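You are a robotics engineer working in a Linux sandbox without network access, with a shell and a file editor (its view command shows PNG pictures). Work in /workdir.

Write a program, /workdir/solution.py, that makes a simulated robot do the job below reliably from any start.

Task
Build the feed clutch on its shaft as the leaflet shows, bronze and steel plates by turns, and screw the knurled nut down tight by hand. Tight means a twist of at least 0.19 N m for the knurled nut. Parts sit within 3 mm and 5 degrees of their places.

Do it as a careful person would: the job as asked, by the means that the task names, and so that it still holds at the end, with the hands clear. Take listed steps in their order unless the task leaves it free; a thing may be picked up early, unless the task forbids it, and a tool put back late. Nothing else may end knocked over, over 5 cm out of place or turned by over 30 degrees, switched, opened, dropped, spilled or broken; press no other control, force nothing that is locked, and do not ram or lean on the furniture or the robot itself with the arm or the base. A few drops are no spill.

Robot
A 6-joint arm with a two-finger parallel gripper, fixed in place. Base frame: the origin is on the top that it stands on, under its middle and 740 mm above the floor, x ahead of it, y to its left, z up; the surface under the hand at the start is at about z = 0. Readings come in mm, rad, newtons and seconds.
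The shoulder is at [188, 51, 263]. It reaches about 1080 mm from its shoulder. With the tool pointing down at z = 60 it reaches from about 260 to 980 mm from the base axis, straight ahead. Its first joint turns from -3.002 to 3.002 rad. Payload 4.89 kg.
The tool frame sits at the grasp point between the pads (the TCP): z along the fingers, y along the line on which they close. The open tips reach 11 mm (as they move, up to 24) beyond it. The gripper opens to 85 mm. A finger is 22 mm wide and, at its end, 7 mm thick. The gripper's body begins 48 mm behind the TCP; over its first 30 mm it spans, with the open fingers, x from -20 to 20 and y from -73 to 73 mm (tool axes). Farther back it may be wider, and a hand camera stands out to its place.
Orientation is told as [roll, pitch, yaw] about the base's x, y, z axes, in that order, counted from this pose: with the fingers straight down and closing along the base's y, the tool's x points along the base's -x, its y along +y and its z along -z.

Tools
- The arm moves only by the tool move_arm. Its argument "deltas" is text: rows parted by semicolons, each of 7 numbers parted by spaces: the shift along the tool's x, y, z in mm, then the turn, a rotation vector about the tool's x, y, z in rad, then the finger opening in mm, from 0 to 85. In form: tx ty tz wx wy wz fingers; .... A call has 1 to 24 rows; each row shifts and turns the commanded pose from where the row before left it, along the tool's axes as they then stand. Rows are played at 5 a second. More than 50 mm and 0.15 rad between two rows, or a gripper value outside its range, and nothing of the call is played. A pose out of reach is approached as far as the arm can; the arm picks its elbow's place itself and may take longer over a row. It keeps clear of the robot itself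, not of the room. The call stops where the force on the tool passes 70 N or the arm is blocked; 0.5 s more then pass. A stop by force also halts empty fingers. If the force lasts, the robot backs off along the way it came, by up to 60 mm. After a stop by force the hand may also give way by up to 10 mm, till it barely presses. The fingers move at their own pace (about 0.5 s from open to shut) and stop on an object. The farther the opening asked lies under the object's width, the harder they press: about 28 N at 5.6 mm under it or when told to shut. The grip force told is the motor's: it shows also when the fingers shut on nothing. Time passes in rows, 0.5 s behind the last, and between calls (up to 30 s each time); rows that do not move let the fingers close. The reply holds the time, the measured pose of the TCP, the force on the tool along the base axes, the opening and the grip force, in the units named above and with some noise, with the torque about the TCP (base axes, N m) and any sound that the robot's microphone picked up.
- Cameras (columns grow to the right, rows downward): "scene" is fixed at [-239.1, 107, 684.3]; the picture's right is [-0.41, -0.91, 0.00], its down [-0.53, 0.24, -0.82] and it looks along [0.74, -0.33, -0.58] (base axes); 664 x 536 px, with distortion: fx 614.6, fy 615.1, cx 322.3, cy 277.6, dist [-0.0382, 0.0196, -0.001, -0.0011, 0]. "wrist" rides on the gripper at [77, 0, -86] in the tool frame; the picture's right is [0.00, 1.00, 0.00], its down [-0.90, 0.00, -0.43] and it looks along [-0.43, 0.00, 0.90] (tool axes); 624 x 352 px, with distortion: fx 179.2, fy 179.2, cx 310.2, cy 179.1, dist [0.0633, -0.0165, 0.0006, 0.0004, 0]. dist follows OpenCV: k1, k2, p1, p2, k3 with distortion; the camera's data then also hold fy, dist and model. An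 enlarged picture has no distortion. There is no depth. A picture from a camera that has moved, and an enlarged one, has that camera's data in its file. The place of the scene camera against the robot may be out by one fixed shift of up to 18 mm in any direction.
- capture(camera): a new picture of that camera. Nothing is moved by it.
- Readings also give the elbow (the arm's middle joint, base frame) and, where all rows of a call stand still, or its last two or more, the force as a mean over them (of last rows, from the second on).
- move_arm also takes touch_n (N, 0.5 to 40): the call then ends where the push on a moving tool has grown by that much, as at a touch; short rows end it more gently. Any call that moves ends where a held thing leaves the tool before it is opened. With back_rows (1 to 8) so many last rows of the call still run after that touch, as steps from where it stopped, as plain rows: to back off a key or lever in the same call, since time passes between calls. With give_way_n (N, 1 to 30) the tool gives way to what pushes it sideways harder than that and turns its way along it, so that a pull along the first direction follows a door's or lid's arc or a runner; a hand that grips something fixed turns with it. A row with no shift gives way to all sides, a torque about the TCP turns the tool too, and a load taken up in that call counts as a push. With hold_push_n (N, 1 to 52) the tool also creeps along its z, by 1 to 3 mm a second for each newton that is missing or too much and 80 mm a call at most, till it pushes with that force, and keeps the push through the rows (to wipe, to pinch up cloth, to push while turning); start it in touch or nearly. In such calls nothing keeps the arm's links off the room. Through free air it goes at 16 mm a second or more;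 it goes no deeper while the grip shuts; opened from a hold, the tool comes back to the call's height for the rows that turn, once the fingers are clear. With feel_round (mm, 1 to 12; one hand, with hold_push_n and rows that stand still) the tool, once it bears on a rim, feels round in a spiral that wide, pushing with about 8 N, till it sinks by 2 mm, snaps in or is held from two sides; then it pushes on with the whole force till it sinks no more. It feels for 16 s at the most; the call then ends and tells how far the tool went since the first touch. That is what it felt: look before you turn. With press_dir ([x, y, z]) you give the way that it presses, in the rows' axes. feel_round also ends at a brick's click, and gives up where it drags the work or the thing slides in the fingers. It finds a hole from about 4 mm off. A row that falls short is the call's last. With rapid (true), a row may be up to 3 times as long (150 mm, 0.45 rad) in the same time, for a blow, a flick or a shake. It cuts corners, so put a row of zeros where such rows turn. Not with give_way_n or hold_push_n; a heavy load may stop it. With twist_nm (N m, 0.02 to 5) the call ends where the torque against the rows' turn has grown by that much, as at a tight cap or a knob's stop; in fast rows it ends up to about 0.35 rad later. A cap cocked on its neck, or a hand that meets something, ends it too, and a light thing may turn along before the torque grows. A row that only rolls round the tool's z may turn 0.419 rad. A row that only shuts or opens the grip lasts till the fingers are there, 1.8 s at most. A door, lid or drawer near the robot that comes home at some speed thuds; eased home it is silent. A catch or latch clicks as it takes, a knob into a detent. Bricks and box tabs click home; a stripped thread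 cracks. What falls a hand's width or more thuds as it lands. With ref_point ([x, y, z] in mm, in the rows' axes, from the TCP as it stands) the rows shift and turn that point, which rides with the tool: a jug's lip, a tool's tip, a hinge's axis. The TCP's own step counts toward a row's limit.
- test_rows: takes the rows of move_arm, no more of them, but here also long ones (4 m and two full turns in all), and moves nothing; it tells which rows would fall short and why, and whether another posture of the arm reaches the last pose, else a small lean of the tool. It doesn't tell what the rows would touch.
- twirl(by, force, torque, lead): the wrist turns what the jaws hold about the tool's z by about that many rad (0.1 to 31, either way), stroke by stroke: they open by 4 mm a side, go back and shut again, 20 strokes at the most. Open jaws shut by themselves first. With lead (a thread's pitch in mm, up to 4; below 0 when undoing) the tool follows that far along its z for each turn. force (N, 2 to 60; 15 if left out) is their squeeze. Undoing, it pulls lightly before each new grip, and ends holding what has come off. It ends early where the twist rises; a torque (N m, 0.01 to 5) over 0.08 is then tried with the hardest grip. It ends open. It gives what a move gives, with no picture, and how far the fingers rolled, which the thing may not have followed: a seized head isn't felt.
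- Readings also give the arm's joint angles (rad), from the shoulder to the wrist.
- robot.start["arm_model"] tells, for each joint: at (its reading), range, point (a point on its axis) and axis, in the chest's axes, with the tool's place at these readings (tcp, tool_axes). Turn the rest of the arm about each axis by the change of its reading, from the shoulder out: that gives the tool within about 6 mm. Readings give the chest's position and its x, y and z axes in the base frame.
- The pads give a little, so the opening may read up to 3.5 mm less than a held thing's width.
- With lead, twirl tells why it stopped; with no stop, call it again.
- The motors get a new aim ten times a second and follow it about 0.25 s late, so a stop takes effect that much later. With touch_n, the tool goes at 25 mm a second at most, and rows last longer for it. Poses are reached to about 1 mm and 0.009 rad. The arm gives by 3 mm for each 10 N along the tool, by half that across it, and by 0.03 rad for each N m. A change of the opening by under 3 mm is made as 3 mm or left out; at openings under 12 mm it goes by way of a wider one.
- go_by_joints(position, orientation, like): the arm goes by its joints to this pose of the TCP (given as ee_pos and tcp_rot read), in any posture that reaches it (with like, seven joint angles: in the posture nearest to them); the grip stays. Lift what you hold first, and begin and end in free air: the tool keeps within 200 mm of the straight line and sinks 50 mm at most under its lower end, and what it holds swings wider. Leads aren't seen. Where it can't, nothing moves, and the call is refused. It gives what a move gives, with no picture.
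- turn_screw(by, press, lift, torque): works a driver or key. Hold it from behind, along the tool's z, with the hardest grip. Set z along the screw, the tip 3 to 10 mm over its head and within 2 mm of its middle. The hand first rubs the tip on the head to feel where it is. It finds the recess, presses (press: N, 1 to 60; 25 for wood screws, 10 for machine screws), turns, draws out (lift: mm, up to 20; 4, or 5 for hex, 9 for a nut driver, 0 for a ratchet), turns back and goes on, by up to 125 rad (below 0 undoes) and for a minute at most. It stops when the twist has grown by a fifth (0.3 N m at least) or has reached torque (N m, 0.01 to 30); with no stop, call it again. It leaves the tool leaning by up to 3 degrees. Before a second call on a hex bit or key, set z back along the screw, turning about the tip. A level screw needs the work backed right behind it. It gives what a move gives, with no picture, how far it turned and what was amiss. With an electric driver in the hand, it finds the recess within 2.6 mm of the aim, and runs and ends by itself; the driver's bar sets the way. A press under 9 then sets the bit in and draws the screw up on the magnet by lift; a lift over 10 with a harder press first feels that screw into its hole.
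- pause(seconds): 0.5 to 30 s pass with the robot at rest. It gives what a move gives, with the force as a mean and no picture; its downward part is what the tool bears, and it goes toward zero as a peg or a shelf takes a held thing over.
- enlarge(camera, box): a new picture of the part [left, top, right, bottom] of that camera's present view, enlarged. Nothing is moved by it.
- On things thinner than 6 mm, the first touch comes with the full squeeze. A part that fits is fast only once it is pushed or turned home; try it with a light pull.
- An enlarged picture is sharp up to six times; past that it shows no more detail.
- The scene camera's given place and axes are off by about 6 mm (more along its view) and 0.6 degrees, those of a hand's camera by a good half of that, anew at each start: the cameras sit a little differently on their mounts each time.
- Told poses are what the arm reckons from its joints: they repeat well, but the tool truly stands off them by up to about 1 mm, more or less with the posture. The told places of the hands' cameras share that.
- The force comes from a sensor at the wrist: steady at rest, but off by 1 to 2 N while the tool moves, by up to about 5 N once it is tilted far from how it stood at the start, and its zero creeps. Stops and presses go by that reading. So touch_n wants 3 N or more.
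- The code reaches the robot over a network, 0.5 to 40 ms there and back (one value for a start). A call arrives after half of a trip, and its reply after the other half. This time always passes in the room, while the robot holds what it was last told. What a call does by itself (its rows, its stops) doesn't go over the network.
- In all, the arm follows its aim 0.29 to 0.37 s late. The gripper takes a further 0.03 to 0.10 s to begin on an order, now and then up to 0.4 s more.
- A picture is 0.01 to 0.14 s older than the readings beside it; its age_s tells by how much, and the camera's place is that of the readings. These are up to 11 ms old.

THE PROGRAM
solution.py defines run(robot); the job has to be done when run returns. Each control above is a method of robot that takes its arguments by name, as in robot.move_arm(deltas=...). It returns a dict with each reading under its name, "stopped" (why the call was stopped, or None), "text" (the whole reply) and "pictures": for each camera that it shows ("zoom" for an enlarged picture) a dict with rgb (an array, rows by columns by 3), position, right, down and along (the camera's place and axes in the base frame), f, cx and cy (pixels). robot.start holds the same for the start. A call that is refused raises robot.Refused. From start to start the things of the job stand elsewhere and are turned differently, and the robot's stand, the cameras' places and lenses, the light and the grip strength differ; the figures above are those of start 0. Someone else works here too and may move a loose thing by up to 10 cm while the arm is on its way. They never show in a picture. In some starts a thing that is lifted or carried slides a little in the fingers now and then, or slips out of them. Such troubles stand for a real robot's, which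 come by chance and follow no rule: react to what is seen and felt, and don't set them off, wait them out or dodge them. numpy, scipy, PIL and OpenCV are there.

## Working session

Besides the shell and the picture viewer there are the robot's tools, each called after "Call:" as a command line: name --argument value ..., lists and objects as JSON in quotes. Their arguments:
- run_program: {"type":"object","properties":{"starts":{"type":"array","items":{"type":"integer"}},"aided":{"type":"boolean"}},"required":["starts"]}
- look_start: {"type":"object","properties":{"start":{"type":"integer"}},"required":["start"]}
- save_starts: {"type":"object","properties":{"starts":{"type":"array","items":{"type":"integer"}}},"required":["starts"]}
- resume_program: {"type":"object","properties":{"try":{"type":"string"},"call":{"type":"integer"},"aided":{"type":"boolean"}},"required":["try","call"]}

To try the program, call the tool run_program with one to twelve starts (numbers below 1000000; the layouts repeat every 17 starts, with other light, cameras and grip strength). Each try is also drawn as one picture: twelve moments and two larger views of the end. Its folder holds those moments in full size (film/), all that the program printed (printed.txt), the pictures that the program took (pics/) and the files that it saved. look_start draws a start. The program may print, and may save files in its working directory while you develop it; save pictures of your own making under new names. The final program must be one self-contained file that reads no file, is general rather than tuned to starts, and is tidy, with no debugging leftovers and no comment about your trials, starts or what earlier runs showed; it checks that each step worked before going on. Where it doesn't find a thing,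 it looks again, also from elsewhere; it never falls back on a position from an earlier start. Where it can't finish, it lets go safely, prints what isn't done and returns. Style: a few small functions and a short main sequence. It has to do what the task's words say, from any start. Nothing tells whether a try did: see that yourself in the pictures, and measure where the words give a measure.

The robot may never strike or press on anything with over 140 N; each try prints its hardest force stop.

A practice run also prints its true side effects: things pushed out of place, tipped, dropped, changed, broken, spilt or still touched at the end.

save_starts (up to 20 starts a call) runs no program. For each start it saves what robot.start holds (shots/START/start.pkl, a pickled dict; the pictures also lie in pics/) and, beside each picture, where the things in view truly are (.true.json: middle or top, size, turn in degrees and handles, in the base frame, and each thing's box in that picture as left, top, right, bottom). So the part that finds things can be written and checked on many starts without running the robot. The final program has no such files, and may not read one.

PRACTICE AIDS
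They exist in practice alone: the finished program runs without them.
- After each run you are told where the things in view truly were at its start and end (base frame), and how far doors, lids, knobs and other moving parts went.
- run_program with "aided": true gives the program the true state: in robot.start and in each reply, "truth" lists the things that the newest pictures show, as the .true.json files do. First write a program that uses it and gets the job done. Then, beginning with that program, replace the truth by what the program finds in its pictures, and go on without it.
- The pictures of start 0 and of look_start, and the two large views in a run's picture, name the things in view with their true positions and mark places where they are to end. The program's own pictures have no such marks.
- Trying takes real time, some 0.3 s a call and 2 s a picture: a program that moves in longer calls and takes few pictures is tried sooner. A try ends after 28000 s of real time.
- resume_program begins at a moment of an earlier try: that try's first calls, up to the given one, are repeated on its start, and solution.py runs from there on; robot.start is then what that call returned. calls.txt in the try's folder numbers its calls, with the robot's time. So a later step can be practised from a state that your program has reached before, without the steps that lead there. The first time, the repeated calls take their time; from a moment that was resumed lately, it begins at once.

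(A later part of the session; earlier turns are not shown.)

```bash
cd /workdir && cat src/a_geometry.py src/b_shapes.py src/c_vision.py
```

```text
"""Builds the feed clutch on its shaft and screws the knurled nut down tight.

Every part is found with the wrist camera by fitting its edges, measured again
in the fingers, threaded on the shaft under a force limit and checked on its
seat. Lengths are in mm, angles in rad, poses are 4x4 matrices in the base frame.
"""
from collections import Counter
from dataclasses import dataclass
from itertools import product

import cv2
import numpy as np
from numpy.linalg import inv, norm
from scipy.optimize import least_squares
from scipy.spatial.transform import Rotation

cv2.setNumThreads(1)

DEG = np.pi / 180
UP = np.array([0.0, 0.0, 1.0])


class Setback(Exception):
    """A step did not work and may be tried again."""


# ------------------------------------------------------------------ geometry

def pose(place=(0, 0, 0), turn=(0, 0, 0)):
    matrix = np.eye(4)
    matrix[:3, :3] = cv2.Rodrigues(np.array(turn, float))[0]
    matrix[:3, 3] = place
    return matrix


def spin(angle):
    return pose(turn=(0, 0, angle))


def raised(frame, height):
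    return pose((0, 0, height)) @ frame


def carry(frame, points):
    return np.asarray(points) @ frame[:3, :3].T + frame[:3, 3]


def turn_of(frame):
    return Rotation.from_matrix(frame[:3, :3]).as_rotvec()


def tilt_of(frame):
    return np.arccos(np.clip(frame[2, 2], -1, 1))


def yaw_of(frame):
    return np.arctan2(frame[1, 0] - frame[0, 1], frame[0, 0] + frame[1, 1])


def upright(frame):
    return pose(frame[:3, 3], (0, 0, yaw_of(frame)))


def nudged(frame, change):
    """The frame shifted, and turned about its own origin, in the outer axes."""
    return pose(frame[:3, 3] + change[:3], change[3:]) @ pose(-frame[:3, 3]) @ frame


def offset(frame, origin):
    """The shift and the turn by which the origin has to be nudged to become the frame."""
    return np.r_[frame[:3, 3] - origin[:3, 3], turn_of(frame @ inv(origin))]


def at_height(frames, z):
    frames = frames.copy()
    frames[..., 2, 3] = z
    return frames


def unit(vectors):
    return vectors / np.maximum(norm(vectors, axis=-1, keepdims=True), 1e-9)


def apart(a, b):
    """The level distance between two points."""
    return norm((a - b)[..., :2], axis=-1)


def heading(angle):
    return np.array([np.cos(angle), np.sin(angle), 0.0])


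# -------------------------------------------------------------------- shapes

def arc(radius, start, end):
    angles = np.linspace(start, end, int(abs(end - start) / (6 * DEG)) + 2)
    return radius * np.stack([np.cos(angles), np.sin(angles)], 1)


def circle(radius):
    return arc(radius, 0, 2 * np.pi)[:-1]


def rotated(outline, angle):
    return outline @ spin(angle)[:2, :2].T


def toothed(radius, tip, width, count):
    half, pitch = np.arcsin(width / 2 / radius), 2 * np.pi / count
    piece = np.vstack([[(tip, -width / 2), (tip, width / 2)], arc(radius, half, pitch - half)])
    return np.vstack([rotated(piece, i * pitch) for i in range(count)])


def flatted(radius, across):
    half = np.arccos(across / 2 / radius)
    return np.vstack([arc(radius, half, np.pi - half), arc(radius, np.pi + half, 2 * np.pi - half)])


def sector(inner, outer, start, end):
    return np.vstack([arc(outer, start, end), arc(inner, end, start)])


def oblong(length, width, corner):
    middles = [(1, 1), (-1, 1), (-1, -1), (1, -1)] * np.array([length / 2 - corner, width / 2 - corner])
    return np.vstack([m + arc(corner, i * np.pi / 2, (i + 1) * np.pi / 2)[::3] for i, m in enumerate(middles)])


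class Shape:
    """A solid made of upright prisms, each given as (foot, top, outline[, hole]).

    Rounded or bevelled ends are left off, by the same height at the foot and at the top. Without
    `creases` only edges that hide something show; a `dark` one shows only against its background.
    """

    CELL = 0.5

    def __init__(self, *prisms, creases=True, dark=False):
        self.creases, self.dark = creases, dark
        self.height = max(prism[1] for prism in prisms) + min(prism[0] for prism in prisms)
        self.radius = max(norm(prism[2], axis=1).max() for prism in prisms)
        self.corner = np.array([-self.radius, -self.radius, 0.0]) - 2 * self.CELL
        side = int(2 * self.radius / self.CELL) + 5
        self.solid = np.zeros((side, side, int(self.height / self.CELL) + 5), bool)
        self.walls = []
        for foot, top, outline, *hole in prisms:
            face = np.zeros((side, side), np.uint8)
            loops = [((loop - self.corner[:2]) / self.CELL)[:, ::-1] for loop in (outline, *hole)]
            cv2.fillPoly(face, [np.int32(loop * 16) for loop in loops], 1, shift=4)
            core = cv2.erode(face, np.ones((3, 3))) > 0
            self.solid[core, int(foot / self.CELL) + 3:int(top / self.CELL) + 2] = True
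            self.walls += [(foot, top, *self._spread(loop)) for loop in (outline, *(h[::-1] for h in hole))]
        self.rims = np.vstack([np.c_[xy, np.full(len(xy), z)] for *heights, xy, _ in self.walls for z in heights])
        cells = np.argwhere(self.solid)
        self.body = self.corner + self.CELL * cells[::len(cells) // 300]
        self.ends = [(self._wall_ends(xy, normal, top + 1), self._wall_ends(xy, normal, foot - 1))
                     for foot, top, xy, normal in self.walls]

    @staticmethod
    def _spread(loop):
        """Evenly spaced points round a loop, and the outward normal at each."""
        closed = np.vstack([loop, loop[:1]])
        sides = np.diff(closed, axis=0)
        run = np.r_[0, np.cumsum(norm(sides, axis=1))]
        count = int(np.clip(run[-1] / 1.3, 30, 140))
        at = (np.arange(count) + 0.5) * run[-1] / count
        points = np.stack([np.interp(at, run, closed[:, i]) for i in (0, 1)], 1)
        return points, unit(sides[np.searchsorted(run, at) - 1]) @ [[0, -1], [1, 0]]

    def _wall_ends(self, xy, normal, z):
        """Where a wall does not simply go on as the wall of the prism at height z."""
        within, beyond = (self.contains(np.c_[xy + d * normal, np.full(len(xy), z)]) for d in (-1.3, 0.6))
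        return ~within | beyond

    def contains(self, points):
        cells = np.clip((points - self.corner) / self.CELL + 0.5, 0, np.array(self.solid.shape) - 1).astype(int)
        return self.solid[cells[..., 0], cells[..., 1], cells[..., 2]]

    def edges(self, eye):
        """Points on the edges that face an eye in the shape's frame, and their directions."""
        points, along = [], []
        for (foot, top, xy, normal), ends in zip(self.walls, self.ends):
            facing = ((eye[:2] - xy) * normal).sum(1) > 0
            tangent = np.c_[-normal[:, 1], normal[:, 0], np.zeros(len(xy))]
            for z, open_face, real in zip((top, foot), (eye[2] > top, eye[2] < foot), ends):
                shown = real & ((facing | open_face) if self.creases else (facing != open_face))
                points.append(np.c_[xy[shown], np.full(shown.sum(), z)])
                along.append(tangent[shown])
            flanks = np.where(facing[:, None], xy, np.roll(xy, 1, 0))[facing != np.roll(facing, 1)]
            for flank, z in product(flanks, np.arange(foot + 2, top - 1, 2.0)):
                points.append([[*flank, z]])
                along.append([UP])
        return np.vstack(points), np.vstack(along)


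SHAFT_SEAT, THREAD_TOP, SHAFT_TOP = 34.0, 130.5, 134.0
DOUBLE_D = flatted(8.3, 13.7)
RING = Shape((0.6, 3.4, circle(16.92), circle(8.25)), creases=False)
DRUM_WALL = [(10, 43.5, sector(26.7, 30.9, 20.2 * DEG, 69.8 * DEG)), (43.5, 47, sector(28.1, 30.9, 25 * DEG, 65 * DEG))]
DRUM = Shape((0, 10, circle(28), circle(8.3)),
             *[(foot, top, rotated(wall, i * np.pi / 2)) for i in range(4) for foot, top, wall in DRUM_WALL], dark=True)
HUB = Shape((0, 4, circle(25)), (4, 37.5, toothed(12, 15, 5, 6), DOUBLE_D), (37.5, 42, circle(12), DOUBLE_D))
BRONZE = Shape((0.35, 3.15, toothed(25.8, 30.5, 15.2, 4), circle(16)))
STEEL = Shape((0.35, 2.45, circle(25), toothed(12.5, 15.7, 6.3, 6)))
PRESSURE = Shape((0, 10.1, circle(24.6), circle(12.5)), (10.1, 13, circle(22), circle(8.3)))
SPRING = Shape((2.2, 20.8, circle(15.8), circle(9.4)), creases=False)
COLLAR = Shape((0.65, 4.35, circle(16.92), circle(6.2)), creases=False)
NUT = Shape((1.1, 12.9, circle(18.05), circle(6.3)), creases=False)
STAND = Shape((0, 12, oblong(120, 84, 6)), (12, 26, circle(22)), (26, 29, circle(10)), (29, 32, circle(12)),
              *[(12, 13.5, circle(7.2) + xy) for xy in product((-48, 48), (-30, 30))],
              (32, 112, flatted(8, 13)), (112, THREAD_TOP, circle(5.6)), (THREAD_TOP, SHAFT_TOP, circle(4.9)))
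BOARD = Shape((0, 14, oblong(280, 260, 6)))


def shades(rgb):
    """Lightness, red over green and green over blue, all as logarithms."""
    red, green, blue = np.moveaxis(np.log(rgb + 8), -1, 0)
    return np.stack([(red + green + blue) / 3, red - green, green - blue], -1)


def likeness(colours, tint, spread):
    return np.exp(-(((colours[..., 1:] - tint) / spread) ** 2).sum(-1)).astype(np.float32)


@dataclass(eq=False)
class Kind:
    """What is known of one kind of part beforehand."""
    name: str
    shape: Shape
    rise: float                      # how much higher the next part sits
    width: float                     # between the fingers
    grips: tuple                     # (height of the grip on the part, length of finger beyond it), best first
    lean: float = 1.0                # degrees that the hand may lean while it sets the part on the shaft
    ways: list = range(0, 360, 15)   # directions in which the fingers may close on it
    folds: int = 0                   # it looks the same so many times in a turn; 0 if round
    reversible: bool = True          # it may go on either way up
    tint: tuple = (0.03, 0.03)       # red over green and green over blue, against the grey bench
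    light: tuple = (-0.3, 9)         # range of its lightness, likewise
    plain: float = 0.4               # how plainly it shows on what it lies on, at the least

    def suits(self, colours, shadow=0.0, sheen=0.0):
        """How well these shades agree with the kind's own, from 0 to 1."""
        lit = (colours[..., 0] > self.light[0] - shadow) & (colours[..., 0] < self.light[1] + sheen)
        return lit * likeness(colours, self.tint, 0.14 + 0.2 * self.tint[1] ** 2)


ON_DRUM_WALLS = [wall + aside for wall in range(45, 360, 90) for aside in (0, -13, 13)]
THRUST_RING = Kind("thrust ring", RING, 4, 34, ((2, 4), (2, 1.4)), 40, tint=(0.23, 0.73), light=(-0.7, 9))
CLUTCH_DRUM = Kind("clutch drum", DRUM, 10, 61, ((36, 10), (40, 7), (30, 3)), 40, ON_DRUM_WALLS, 4, False,
                   light=(-9, -0.35))
SPLINED_HUB = Kind("splined hub", HUB, 4, 30, ((31, 6), (22, 4)), 40, range(0, 360, 30), 2, False, plain=0.22)
BRONZE_PLATE = Kind("bronze plate", BRONZE, 3.5, 61, ((1.75, 3.75), (1.75, 1.2)), 25, range(0, 360, 90), 4,
                    tint=(0.44, 0.67), light=(-0.7, 9))
STEEL_PLATE = Kind("steel plate", STEEL, 2.8, 50, ((1.4, 3.2), (1.4, 2.0), (1.4, 0.9)), folds=6, plain=0.3)
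PRESSURE_PLATE = Kind("pressure plate", PRESSURE, 13, 49, ((7, 3), (0, 4.5)), reversible=False,
                      light=(-9, -0.2), plain=0.45)
CLUTCH_SPRING = Kind("clutch spring", SPRING, 23, 31, ((13, 8), (16, 6), (19, 4)), 40,
                     tint=(0.23, 1.12), light=(-1.2, 9), plain=0.25)
SPRING_COLLAR = Kind("spring collar", COLLAR, 5, 34, ((2.5, 2.5), (2.5, 1.8)), plain=0.45)
KNURLED_NUT = Kind("knurled nut", NUT, 14, 35, ((7, 4.5), (10, 3.5), (11.5, 2)), light=(-9, -0.2))
ORDER = [THRUST_RING, CLUTCH_DRUM, SPLINED_HUB, *[BRONZE_PLATE, STEEL_PLATE] * 4, BRONZE_PLATE,
         PRESSURE_PLATE, CLUTCH_SPRING, SPRING_COLLAR, KNURLED_NUT]


@dataclass(eq=False)
class Part:
    kind: Kind
    frame: np.ndarray

    @property
    def middle(self):
        return carry(self.frame, UP * self.kind.shape.height / 2)

    def block(self, margin=3.0):
        return post(self.frame, self.kind.shape.radius, self.kind.shape.height, margin)

    def hides(self, points):
        return self.kind.shape.contains(carry(inv(self.frame), points))
# -------------------------------------------------------------------- vision

CAMERA = pose((77, 0, -86), (0, -25.5 * DEG, 0)) @ spin(np.pi / 2)
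SIGHT_STEPS = np.r_[0.9:8:0.9, 8:60:2.0, 60:130:5.0, 130:180:8.0]


class View:
    """An undistorted picture. `blockers` tell which points lie in things that may hide others."""

    def __init__(self, picture, mount_error=np.eye(4), blockers=()):
        axes = np.stack([picture["right"], picture["down"], picture["along"]], 1)
        self.told = pose(picture["position"], Rotation.from_matrix(axes).as_rotvec())
        self.camera = self.told @ mount_error
        self.focal, self.centre = picture["f"], np.array([picture["cx"], picture["cy"]])
        self.rgb = np.float32(picture["rgb"])
        self.size = np.array(self.rgb.shape[1::-1])
        self.blockers = list(blockers)
        smooth = np.log(cv2.GaussianBlur(self.rgb, (0, 0), 1.1) + 16)
        self.slopes = [cv2.Sobel(smooth, -1, *order, scale=1 / 8) for order in ((1, 0), (0, 1))]
        self.faint = max(0.02, 4 * np.median(norm(self.slopes[0], axis=2)))
        for slope in self.slopes:
            slope[:4] = slope[-4:] = slope[:, :4] = slope[:, -4:] = 0
        self.directional = None

    @property
    def eye(self):
        return self.camera[:3, 3]

    def project(self, points, camera=None):
        local = carry(inv(self.camera if camera is None else camera), points)
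        return self.centre + self.focal * local[..., :2] / np.maximum(local[..., 2:], 10)

    def pixels_per_mm(self, point):
        return self.focal / max(carry(inv(self.camera), point)[2], 50)

    @staticmethod
    def sample(image, pixels):
        return cv2.remap(image, np.float32(pixels), None, cv2.INTER_LINEAR)

    def shows(self, points, *blockers):
        """Which of the points have nothing in front of them."""
        rays = points[:, None] + SIGHT_STEPS[:, None] * unit(self.eye - points)[:, None]
        return ~np.any([blocker(rays).any(1) for blocker in (*self.blockers, *blockers)], 0)

    def shade_of(self, shape, frame):
        """The middling shade of the picture where the shape shows."""
        points = carry(frame, shape.body)
        shown = self.shows(points)
        return np.median(shades(self.sample(self.rgb, self.project(points[shown | ~shown.any()])[None])[0]), 0)

    def outline(self, shape, frame):
        """The shape's visible edge points, their pixels and their normals in the picture."""
        eye = carry(inv(frame), self.eye)
        points, along = shape.edges(eye)
        pixels = self.project(carry(frame, points))
        step = self.project(carry(frame, points + along)) - pixels
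        keep = self.shows(carry(frame, points), lambda rays: shape.contains(carry(inv(frame), rays)))
        if shape.dark:
            keep &= ~shape.contains(points[:, None] - SIGHT_STEPS[:, None] * unit(eye - points)[:, None]).any(1)
        keep &= norm(step, axis=1) > 0.25 * self.pixels_per_mm(frame[:3, 3])
        return points[keep], pixels[keep], unit(step[keep]) @ [[0, -1], [1, 0]]

    def contrast(self, slope_x, slope_y, normal_x, normal_y):
        across = norm(slope_x * normal_x + slope_y * normal_y, axis=-1)
        return np.maximum(across - norm(slope_x * normal_y - slope_y * normal_x, axis=-1), 0)

    def match(self, shape, frame, reach):
        """For each edge point the nearest clear edge within `reach` mm: point, pixel, normal, weight."""
        points, pixels, normals = self.outline(shape, frame)
        if len(points) < 10:
            return points, pixels, normals, np.zeros(len(points))
        span = max(2.0, reach * self.pixels_per_mm(frame[:3, 3]))
        offsets = np.linspace(-span, span, 2 * int(2 * span) + 1)
        line = pixels[:, None] + offsets[:, None] * normals[:, None]
        power = self.contrast(*(self.sample(s, line) for s in self.slopes), *normals.T[:, :, None, None])
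        before, middle, after = power[:, :-2], power[:, 1:-1], power[:, 2:]
        weight = (middle > before) * (middle >= after) * middle ** 2 / (middle ** 2 + self.faint ** 2)
        best = np.arange(len(points)), (weight * np.sqrt(middle) * np.exp(-(offsets[1:-1] / span) ** 2)).argmax(1)
        vertex = (after - before)[best] / np.maximum(2 * (2 * middle - before - after)[best], 1e-9)
        shift = offsets[1:-1][best[1]] + np.clip(vertex, -1, 1) * (offsets[1] - offsets[0])
        return points, pixels + shift[:, None] * normals, normals, weight[best]

    def slide(self, shape, frame, reach):
        """Shifts the shape across the picture to where its edges fit best: (score, frame)."""
        if self.directional is None:
            powers = [self.contrast(*self.slopes, *np.float32(heading(i * np.pi / 8)[:2])) for i in range(8)]
            powers = [cv2.dilate(p ** 2 / (p ** 2 + np.float32(self.faint) ** 2), np.ones((3, 3))) for p in powers]
            self.directional = np.stack([cv2.GaussianBlur(p, (0, 0), 1.6) for p in powers])
        _, pixels, normals = self.outline(shape, frame)
        if len(pixels) < 20:
            return 0.0, frame
        every = len(pixels) // 130 + 1
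        bins = np.int32(np.round(np.arctan2(normals[::every, 1], normals[::every, 0]) * 8 / np.pi)) % 8
        scale = self.pixels_per_mm(frame[:3, 3])
        steps = np.arange(-int(reach * scale / 3), int(reach * scale / 3) + 1) * 3
        columns, rows = (np.clip(np.int32(np.round(pixels[::every, i]))[:, None] + steps, 0, self.size[i] - 1)
                         for i in (0, 1))
        scores = self.directional[bins[:, None, None], rows[:, :, None], columns[:, None, :]].mean(0)
        row, column = np.unravel_index(scores.argmax(), scores.shape)
        target = self.project(frame[:3, 3]) + (steps[column], steps[row])
        ray = self.camera[:3, :3] @ np.r_[(target - self.centre) / self.focal, 1]
        moved = frame.copy()
        moved[:3, 3] = self.eye + ray * (frame[2, 3] - self.eye[2]) / ray[2]
        return scores.max(), moved

    def misfit(self, matches, frame, camera=None):
        """Distances in pixels between the projected edge points and the edges matched to them."""
        points, pixels, normals, _ = matches
        return ((self.project(carry(frame, points), camera) - pixels) * normals).sum(1)


def share_that_fits(fits, normals):
    """The share of edge points that fit, counted down where these all run the same way."""
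    return 2 * np.sqrt(abs(np.linalg.det(normals.T * fits @ normals))) / max(len(fits), 20)


def refine(shape, frame, views, slack, reaches=(2.0, 1.2, 0.7, 0.5)):
    """Fits the shape's pose to the edges in the views: (score in the view that fits worst, frame).

    `slack` holds how far each of the three shifts and turns is expected to be off.
    The further views may be shifted a little against the first, as the arm errs.
    """
    slack = np.r_[slack, [0.6] * 3 * (len(views) > 1)]
    change, probes = np.zeros(len(slack)), np.diag(np.repeat((0.01, 0.0005, 0.01), 3)[:len(slack)])

    def frames(trial):
        first = nudged(frame, trial[:6])
        return [first] + [pose(trial[6:]) @ first for _ in views[1:]]

    def misses(trial):
        return np.concatenate([v.misfit(m, f) / s for v, m, f, s in zip(views, matches, frames(trial), scales)])

    scales = [view.pixels_per_mm(frame[:3, 3]) for view in views]
    for reach in reaches:
        matches = [view.match(shape, seen, reach) for view, seen in zip(views, frames(change))]
        weight = np.concatenate([m[3] for m in matches])
        if len(weight) < 20:
            return 0.0, frame
        miss = misses(change)
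        slope = np.stack([(misses(change + probe) - miss) / probe.sum() for probe in probes], 1)
        step = 0 * change
        for _ in range(6):
            trust = weight / (1 + ((miss + slope @ step) / (0.35 * reach)) ** 2) ** 2 / reach ** 2
            step = -np.linalg.solve(slope.T * trust @ slope + np.diag(slack ** -2),
                                    slope.T * trust @ miss + change / slack ** 2)
        change = change + step
    fits = np.split(weight * np.exp(-((miss + slope @ step) / 0.5) ** 2), np.cumsum([len(m[3]) for m in matches]))
    return min(share_that_fits(fit, m[2]) for fit, m in zip(fits, matches)), frames(change)[0]


def search(shape, guesses, view, reach, slack, keep=4):
    """The best fit that can be reached from any of the guessed poses."""
    slid = sorted((view.slide(shape, guess, reach) for guess in guesses), key=lambda fit: -fit[0])
    return max((refine(shape, frame, [view], slack) for _, frame in slid[:keep]), key=lambda fit: fit[0])


def fit_part(kind, guesses, view, reach, slack):
    """Fits a part to the view from guessed poses, turning it, and rocking it while that helps: (score, frame)."""
    shape = kind.shape
    score, frame = search(shape, guesses, view, reach, slack, keep=5)
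    if kind.folds and score > 0.15:
        turns = np.arange(0, 2 * np.pi / kind.folds, 10 * DEG)
        score, frame = search(shape, [frame @ spin(turn) for turn in turns], view, 3, slack, keep=3)
    rocks = [pose(turn=tilt * DEG * heading(way * DEG)) for tilt in (6, 13) for way in range(0, 360, 45)]
    while slack[3] > 0.1 and 0.15 < score < 0.5:
        other, rocked = search(shape, [frame @ rock for rock in rocks], view, 8, slack)
        if other < score + 0.01:
            break
        score, frame = other, rocked
    return score, frame


def fit_in_views(kind, guesses, views, slack):
    """Fits a part to each view by itself, then to all at once from where the lines of sight cross."""
    fits = [fit_part(kind, guesses, view, 20, slack) for view in views]
    if len(views) == 1:
        return fits[0]
    parts = [Part(kind, frame) for _, frame in fits]
    rays = [unit(part.middle - view.eye) for part, view in zip(parts, views)]
    across = [1.001 * np.eye(3) - np.outer(ray, ray) for ray in rays]
    middle = np.linalg.solve(sum(across), sum(matrix @ part.middle for matrix, part in zip(across, parts)))
    starts = [pose(middle - Part(kind, frame).middle) @ frame for frame in (*(fit[1] for fit in fits), *guesses)]
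    others = sorted(starts[2:], key=lambda start: -sum(view.slide(kind.shape, start, 1)[0] for view in views))
    return max((refine(kind.shape, start, views, slack) for start in (fits[0][1], *starts[:2], *others[:3])),
               key=lambda fit: fit[0])
```

```bash
cd /workdir && cat src/d_arm.py src/e_plan.py
```

```text
# ------------------------------------------------------ the arm and its room

AXIS = np.array([60.0, 0.0, 0.0])
MAST = np.array([-55.0, -165.0, 0.0])
SHOULDER_Z, UPPER_ARM, FOREARM = 263.0, 425.0, 392.0
WRIST_ASIDE, WRIST_LINK, TOOL_LENGTH = 134.0, 100.0, 242.0
TOOL_DOWN = pose(turn=(0, np.pi, 0))
CHANCE = np.random.default_rng(0)


def tip_reach(opening):
    """How far the fingertips stand beyond the TCP."""
    return np.interp(opening, (0, 20, 35, 50, 60, 70, 85), (23.9, 24.2, 23.1, 20.9, 18.9, 16.4, 11.1))


def hand_balls(opening):
    """Balls (x, y, z, radius in the tool frame) that fill out fingers, gripper, camera and flange."""
    pad, tip = opening / 2, tip_reach(opening)
    half = [(x, pad + 3.5, tip - 3.5, 3.5) for x in (-8, 0, 8)]
    half += [(x, pad + 6, tip - back, 6) for x in (-5.5, 5.5) for back in (12, 22, 32)]
    half += [(x, pad + out, tip - 50, 12) for x in (-7, 7) for out in (8, 21)]
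    half += [(0, 0.6 * pad + 34, -62, 17), (0, 48, -84, 18), (0, 20, -70, 21), (0, 22, -110, 18),
             (-47, 12, -90, 16), (-47, 12, -108, 16), (82, 9, -92, 19)]
    middle = [(x, 0, -59, 11) for x in (-9, 0, 9)] + [(-21, 0, -110, 18), (21, 0, -110, 18), (52, 0, -110, 10)]
    middle += [(0, 0, z, 45) for z in (-140, -175, -210, -245, -265)]
    return np.vstack([half, np.multiply(half, (1, -1, 1, 1)), middle])


def in_fingers(tool, opening):
    """A test for points that lie in the fingers or in the gripper's body."""
    def test(points):
        x, y, z = np.moveaxis(np.abs(carry(inv(tool), points) - (0, 0, tip_reach(opening) - 200)), -1, 0)
        fingers = (y > opening / 2 - 1) & (y < opening / 2 + 16) & (x < 12.5) & (z < 201)
        return fingers | (y < 75) & (x < 21) & (z < 162) & ((y > opening / 2 - 8) | (z < 135))
    return test


def bearing_of(place):
    return np.arctan2(place[1] - AXIS[1], place[0] - AXIS[0])


def wrist_axes(places, z_axes):
    """For tool places and directions: the wrist's middle, and the arm's forward, side and wrist-link axes."""
    wrist = places - TOOL_LENGTH * z_axes
    x, y, _ = (wrist - AXIS).T
    bearing = np.arctan2(y, x) - np.arcsin(np.minimum(WRIST_ASIDE / np.hypot(x, y), 1))
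    forward = np.stack([np.cos(bearing), np.sin(bearing), 0 * bearing], 1)
    side = np.cross(UP, forward)
    return wrist, forward, side, unit(np.cross(z_axes, side))


def roll_of(tools):
    """The angle of the last joint at these tool poses."""
    link = wrist_axes(tools[:, :3, 3], tools[:, :3, 2])[3]
    x_axes = tools[:, :3, 0]
    return np.arctan2((x_axes * np.cross(link, tools[:, :3, 2])).sum(1), -(x_axes * link).sum(1))


def tools_at(places, z_axes, rolls):
    link = wrist_axes(places, z_axes)[3]
    x_axes = np.sin(rolls)[:, None] * np.cross(link, z_axes) - np.cos(rolls)[:, None] * link
    tools = np.tile(np.eye(4), (len(places), 1, 1))
    tools[:, :3] = np.stack([x_axes, np.cross(z_axes, x_axes), z_axes, places], 2)
    return tools


def posture(tools):
    """For tool poses: how far within reach each is, and balls that fill out wrist and forearm."""
    wrist, forward, side, link = wrist_axes(tools[:, :3, 3], tools[:, :3, 2])
    knee = wrist - WRIST_LINK * link
    out, up = ((knee - AXIS) * forward).sum(1), knee[:, 2] - SHOULDER_Z
    span = np.hypot(out, up)
    bend = np.clip((span ** 2 + UPPER_ARM ** 2 - FOREARM ** 2) / (2 * span * UPPER_ARM), -1, 1)
    lift = np.arctan2(up, out) + np.arccos(bend)
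    elbow = AXIS + SHOULDER_Z * UP + UPPER_ARM * (np.cos(lift)[:, None] * forward + np.sin(lift)[:, None] * UP)
    end = knee - WRIST_ASIDE * side
    centres = [wrist - d * link for d in (50, 100, 125)] + [knee - d * side for d in (50, 90, 134, 160)]
    centres += [end + share * (elbow - end) for share in (0.12, 0.25, 0.4, 0.55, 0.7, 0.85, 1)]
    centres = np.stack(centres, 1)
    spare = np.minimum.reduce([UPPER_ARM + FOREARM - 4 - span, span - 155, out - 110,
                               apart(centres, MAST).min(1) - 92, 200 * (3.0 - np.abs(roll_of(tools))),
                               200 * (0.85 - np.abs((side * tools[:, :3, 2]).sum(1)))])
    return spare, np.concatenate([centres, np.full(centres.shape[:2] + (1,), 46.0)], 2)


@dataclass
class Block:
    """An obstacle: a box about its frame's origin, its upright corners rounded by `rounding`."""
    frame: np.ndarray
    half: tuple
    rounding: float = 0.0
    margin: float = 0.0

    def distance(self, points, level=False):
        """How far the points lie outside it, or with `level` outside its ground plan."""
        def outside(a, b):
            return np.hypot(np.maximum(a, 0), np.maximum(b, 0)) + np.minimum(np.maximum(a, b), 0)

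        x, y, z = np.moveaxis(np.abs(carry(inv(self.frame), points)) - self.half, -1, 0)
        beside = outside(x, y) - self.rounding
        return (beside if level else outside(beside, z)) - self.margin

    def contains(self, points):
        return self.distance(points) < -self.margin


def post(frame, radius, height, margin=0.0):
    return Block(frame @ pose((0, 0, height / 2)), (0, 0, height / 2), radius, margin)


TABLE = Block(pose((0, 0, -500)), (3000, 3000, 500))
ROBOT_FOOT = [Block(pose((-50, -50, 85)), (200, 162, 16), margin=4), post(pose(AXIS), 80, 330)]


def clearance(tools, balls, blocks):
    """For each tool pose the least gap between the blocks and the arm with these balls on its tool."""
    spare, arm = posture(tools)
    centres = np.einsum("nij,kj->nki", tools[:, :3, :3], balls[:, :3]) + tools[:, None, :3, 3]
    centres = np.concatenate([centres, arm[..., :3]], 1)
    radii = np.r_[balls[:, 3], arm[0, :, 3]]
    gaps = np.min([(block.distance(centres) - radii).min(1) for block in blocks], 0)
    return np.where(spare < 0, spare - 100, gaps)


def straight(start, goal, step=45.0):
    """Poses along a straight line, the goal included."""
    change = offset(goal, start)
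    count = int(max(norm(change[:3]) / step, norm(change[3:]) / 0.14)) + 1
    return [nudged(start, change * (i + 1) / count) for i in range(count)]


def swing(start, goal):
    """Poses along a curve round the robot that keeps the last joint within its range."""
    ends = np.stack([start, goal])
    x, y, z = (ends[:, :3, 3] - AXIS).T
    states = np.c_[np.hypot(x, y), np.arctan2(y, x), z, roll_of(ends), ends[:, :3, 2]]
    for count in range(1, 200):
        radius, bearing, z, roll, *z_axes = np.linspace(*states, count + 1).T
        places = AXIS + np.stack([radius * np.cos(bearing), radius * np.sin(bearing), z], 1)
        tools = tools_at(places, unit(np.stack(z_axes, 1)), roll)
        steps = inv(tools[:-1]) @ tools[1:]
        turns = Rotation.from_matrix(steps[:, :3, :3]).magnitude()
        if norm(steps[:, :3, 3], axis=1).max() < 47 and turns.max() < 0.142:
            return list(tools[1:])
    raise Setback("there is no smooth way between two poses")


def looking_down(place, yaw):
    return pose(place, (0, 0, yaw)) @ TOOL_DOWN


def overhead(tool, height, least_radius=0):
    """The pose above this one, drawn in or out till it is in reach."""
    radius = max(apart(tool[:3, 3], AXIS), least_radius)
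    radii = np.maximum(radius + np.array(sorted(range(-300, 200, 15), key=abs)), 180)
    places = AXIS + radii[:, None] * heading(bearing_of(tool[:3, 3])) + max(height, tool[2, 3]) * UP
    tools = tools_at(places, np.tile(tool[:3, 2], (len(places), 1)), np.repeat(roll_of(tool[None]), len(places)))
    return tools[np.argmax(posture(tools)[0] > 3)]


def stepped_out(tool):
    """The pose itself, or a chance one nearby that is higher up and perhaps more upright."""
    size = CHANCE.choice((0, 0, 0, 25, 60, 130))
    place = tool[:3, 3] + size * (heading(CHANCE.uniform(0, 2 * np.pi)) + CHANCE.uniform(0.2, 1.2) * UP)
    z_axis = unit(tool[:3, 2] - CHANCE.choice((0, size / 25)) * UP)
    return tools_at(place[None], z_axis[None], roll_of(tool[None]))[0]


def ways(start, goal):
    """Ways between two poses as (room to be kept, corners): first straight up, across and down, then with detours."""
    plain = list(product((0, 420), (0, 120, 190, 260, 340, 420)))
    for room, (radius, height) in product((22, 8, 1), plain):
        yield room, [start, overhead(start, height, radius), overhead(goal, height, radius), goal]
    for room in np.repeat((8, 1), 300):
        first, last, (radius, height) = stepped_out(start), stepped_out(goal), CHANCE.choice(plain)
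        yield room, [start, first, overhead(first, height, radius), overhead(last, height, radius), last, goal]


class Arm:
    """Moves the tool by poses. `held` is the part in the fingers, with its pose in the tool frame."""

    def __init__(self, robot):
        self.robot, self.lens = robot, robot.start["pictures"]["wrist"]
        self.opening, self.held = 85.0, None
        self.mount_error = np.eye(4)
        self.note(robot.start)
        self.aim = self.goal = self.tool
        self.failures = []

    def note(self, reply):
        self.tool = pose(reply["ee_pos"], Rotation.from_euler("xyz", reply["tcp_rot"]).as_rotvec()) @ TOOL_DOWN
        self.gap, self.twist = reply["finger_gap"], reply["ft_torque"][2]
        self.stopped = reply.get("stopped") or ""

    def carried(self):
        """The held part with its pose in the base frame."""
        return Part(self.held.kind, self.tool @ self.held.frame)

    def play(self, tools, **options):
        """Goes through the poses; tells whether it got to the end without a stop."""
        for first in range(0, len(tools), 24):
            rows = []
            for tool in tools[first:first + 24]:
                step, self.aim = inv(self.aim) @ tool, tool
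                rows.append(" ".join(f"{v:.5f}" for v in (*step[:3, 3], *turn_of(step), self.opening)))
            self.note(self.robot.move_arm(deltas="; ".join(rows), **options))
            short = self.stopped or norm((self.tool - self.aim)[:3, 3]) > 6
            if "left the tool" in self.stopped:
                self.gap = self.robot.pause(seconds=1)["finger_gap"]
            self.aim = nudged(self.aim, offset(self.tool, self.aim) * (1 if short else 0.3))
            if self.held and self.gap < self.held.kind.width - 12:
                name, self.held = self.held.kind.name, None
                raise Setback(f"the {name} slipped out of the fingers")
            if short:
                return False
        return True

    def line(self, goal, step=45.0, **options):
        return self.play(straight(self.aim, goal, step), **options)

    def settle(self, goal):
        """Goes to a goal in free air and takes out what is left of the arm's error there."""
        for _ in range(4):
            self.line(goal)
            if apart(self.tool[:3, 3], goal[:3, 3]) < 0.5 and abs((self.tool - goal)[2, 3]) < 1:
                break
            self.aim = nudged(self.aim, 0.5 * offset(self.tool, self.aim))

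    def press(self, force, centre, turn=0.0):
        """Presses down lightly, and meanwhile turns about an upright axis as long as that goes easily."""
        angles = np.linspace(0, turn, int(abs(turn) / 0.035) + 4)[1:]
        options = dict(twist_nm=0.12) if turn else {}
        self.play([pose(centre, angle * UP) @ pose(-centre) @ self.aim for angle in angles],
                  hold_push_n=force, press_dir=(-self.aim[2, :3]).tolist(), **options)
        self.aim = self.tool

    def twirl(self, **options):
        self.note(self.robot.twirl(**options))
        self.aim, self.opening = self.tool, self.gap

    def grip(self, opening):
        self.opening = float(np.clip(opening, 0, 85))
        self.play([self.aim])

    def let_go(self, spare):
        self.held = None
        self.grip(self.gap + spare)

    def balls(self):
        """Balls that fill out the hand and what it holds, in the tool frame."""
        if self.held is None:
            return np.vstack([hand_balls(self.gap), hand_balls(self.opening)])
        rims = carry(self.held.frame, self.held.kind.shape.rims[::12])
        return np.vstack([hand_balls(self.gap), np.c_[rims, np.ones(len(rims))]])

    def route(self, goal, blocks):
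        """Poses that lead to the goal with as much room as can be had, or None."""
        balls = self.balls()
        ends = clearance(np.stack([self.aim, goal]), balls, blocks)
        for room, corners in ways(self.aim, goal):
            legs = [swing(a, b) for a, b in zip(corners, corners[1:]) if not np.allclose(a, b, atol=0.01)]
            tools = [tool for leg in legs for tool in leg + leg[-1:]][:-1] or [goal]
            fine = np.array([t for a, b in zip([self.aim] + tools, tools) for t in straight(a, b, 12)])
            away = [norm(fine[:, :3, 3] - end[:3, 3], axis=1) for end in (self.aim, goal)]
            wanted = np.minimum(*(gap - 2 + 0.1 * distance for gap, distance in zip(ends, away)))
            if (clearance(fine, balls, blocks) > np.minimum(wanted, room)).all():
                return tools
        return None

    def effort(self, tools):
        """How unwelcome poses are: for rolling the wrist, and for being like one at which a step failed."""
        rolls = roll_of(tools)
        effort = np.abs(rolls - roll_of(self.aim[None])) + np.abs(rolls) + 9 * (np.abs(rolls) > 2.6)
        for failed in self.failures:
            near = norm((tools - failed)[:, :3, 3], axis=1) < 70
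            effort += 12 * near * (norm((tools - failed)[:, :3, :3], axis=(1, 2)) < 0.6)
        return effort

    def travel(self, goal, blocks):
        """Goes to the goal round the blocks."""
        self.goal, tools = goal, self.route(goal, blocks)
        if tools is None:
            raise Setback("there is no free way to the next pose")
        if not self.play(tools):
            raise Setback(f"the arm did not get to its next pose ({self.stopped or 'out of reach'})")

    def picture(self, box, blockers=()):
        zoom = self.robot.enlarge(camera="wrist", box=[int(round(v)) for v in box])["pictures"]["zoom"]
        return View(zoom, self.mount_error, [in_fingers(self.tool, self.gap), *blockers])

    def panorama(self):
        """Two pictures that span the camera's view ahead of the fingers."""
        rows, columns = self.lens["rgb"].shape[:2]
        return [self.picture((left * columns, 0, (left + 0.58) * columns, 0.58 * rows)) for left in (0, 0.42)]

    def close_up(self, point, radius, blockers=()):
        """An enlarged picture of the ball with this radius about the point."""
        size, focal = np.array(self.lens["rgb"].shape[1::-1]), self.lens["f"]
        x, y, z = carry(inv(self.tool @ CAMERA), point)
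        half = np.clip(focal * radius * norm((x, y, z)) / z ** 2 / size[1], 1 / 12, 1 / 2) * size
        middle = np.clip((self.lens["cx"] + focal * x / z, self.lens["cy"] + focal * y / z), half, size - half)
        return self.picture(np.r_[middle - half, middle + half], blockers)

# ------------------------------------------------------ the bench from above

WOOD_TINT = np.array([0.21, 0.35])
BLUE_TINT = np.array([-0.61, -0.46])


def bench_grey(colours):
    """The shade of the grey bench among those of a picture."""
    grey = np.abs(colours[..., 1] + colours[..., 2]) < 0.22
    if grey.sum() < 100:
        return np.median(colours.reshape(-1, 3), 0)
    return np.r_[np.percentile(colours[grey, 0], 30), np.median(colours[grey, 1:], 0)]


class Plan:
    """A square grid on a level plane, on which pictures are seen as from straight above."""

    def __init__(self, centre, half, cell, z):
        steps = np.arange(-half, half + cell, cell)
        x, y = np.meshgrid(centre[0] + steps, centre[1] + steps)
        self.points, self.cell = np.stack([x, y, np.full(x.shape, z)], -1), cell

    def covered(self, view):
        pixels = view.project(self.points)
        return ((pixels > 1) & (pixels < view.size - 2)).all(-1)

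    def paint(self, view, hidden=np.False_):
        """The view's shades with the grey bench as zero, and where it has any."""
        pixels, seen = view.project(self.points), self.covered(view) & ~hidden
        colours = shades(view.sample(cv2.GaussianBlur(view.rgb, (0, 0), 0.7), pixels))
        return (colours - bench_grey(colours[seen | ~seen.any()])) * seen[..., None], seen

    def blend(self, views, feature):
        """A feature of the shades, averaged over the views with more weight on the nearer ones."""
        total, weights = 0, 1e-12
        for view in views:
            colours, seen = self.paint(view)
            weight = seen * (500 / norm(self.points - view.eye, axis=-1)) ** 4
            total, weights = total + weight * feature(colours), weights + weight
        return np.float32(total / weights)

    def kernel_axes(self, half, angle=0.0):
        steps = np.arange(-int(half / self.cell), int(half / self.cell) + 1) * self.cell
        return np.moveaxis(rotated(np.stack(np.meshgrid(steps, steps), -1), -angle), -1, 0)

    @staticmethod
    def stands_out(values, inside, around):
        return cv2.filter2D(values, -1, np.float32(inside / inside.sum() - around / around.sum()))

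    def peaks(self, scores, least, apart):
        """The cells with the best scores, best first and some way apart."""
        scores, cells = scores.copy(), []
        while scores.max() > least and len(cells) < 20:
            cells.append(np.unravel_index(scores.argmax(), scores.shape))
            scores[norm(self.points - self.points[cells[-1]], axis=-1) < apart] = least
        return cells

    def oblongs(self, values, length, width, least, within=np.inf, open_back=False):
        """Frames of oblongs in which the values exceed those round them, and their scores."""
        angles = np.arange(0, 360 if open_back else 180, 3) * DEG
        scores = []
        for angle in angles:
            x, y = self.kernel_axes(np.hypot(length, width) / 2 + 35, angle)
            beyond = np.maximum(np.abs(x) - length / 2, np.abs(y) - width / 2)
            around = (beyond > 0) & (beyond < 25) & ((y < 0) | (not open_back))
            scores.append(self.stands_out(values, beyond <= 0, around))
        best, turn = np.max(scores, 0), angles[np.argmax(scores, 0)]
        best[apart(self.points, self.points.mean((0, 1))) > within] = least
        return [(best[cell], pose((*self.points[cell][:2], 0), (0, 0, turn[cell])))
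                for cell in self.peaks(best, least, max(length, width))]


def woody(colours):
    return likeness(colours, WOOD_TINT * 1.15, 0.25)


def stand_guesses(views):
    """Poses of blue plates, those amid wood and away from white paper first."""
    plan = Plan(AXIS, 1100, 6, 12)
    wood = cv2.GaussianBlur(plan.blend(views, woody), (0, 0), 200 / plan.cell)
    paper = cv2.blur(plan.blend(views, lambda colours: colours[..., 0] > 0.4), (25, 25))
    blue = plan.blend(views, lambda colours: likeness(colours, BLUE_TINT, 0.4))
    return [frame for _, frame in plan.oblongs(blue * np.sqrt(wood / wood.max()) * (1 - paper), 120, 84, 0.1)]


def sightings(view, plan, kinds, hidden):
    """Patches that have the colour and size of a kind of part: (strength, kind, place)."""
    colours, seen = plan.paint(view, hidden)
    ground = cv2.medianBlur(np.uint8(np.clip(colours * 100 + 128, 0, 255)), int(60 / plan.cell) * 2 + 1) / 100 - 1.28
    odd = np.clip(norm((colours - ground) * (1, 2, 2), axis=-1) / 0.3 - 0.3, 0, 1) * seen
    light = np.float32(colours[..., 0])
    mottled = np.clip(np.abs(light - cv2.GaussianBlur(light, (0, 0), 4 / plan.cell)) / 0.08 - 0.3, 0, 1)
    mottled *= cv2.erode(np.uint8(seen & (np.abs(colours[..., 1] + colours[..., 2]) < 0.3)), np.ones((3, 3)))
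    radii = np.hypot(*plan.kernel_axes(45))
    whole = cv2.erode(np.uint8(plan.covered(view)), np.uint8(radii < 25))
    found = []
    for kind in kinds:
        values = np.float32(mottled if kind is SPLINED_HUB else odd * kind.suits(colours))
        beyond = radii - kind.shape.radius
        scores = plan.stands_out(values, beyond < 0, (beyond > 3) & (beyond < 12)) * whole
        found += [(scores[cell], kind, plan.points[cell]) for cell in plan.peaks(scores, kind.plain, 45)]
    return found
```

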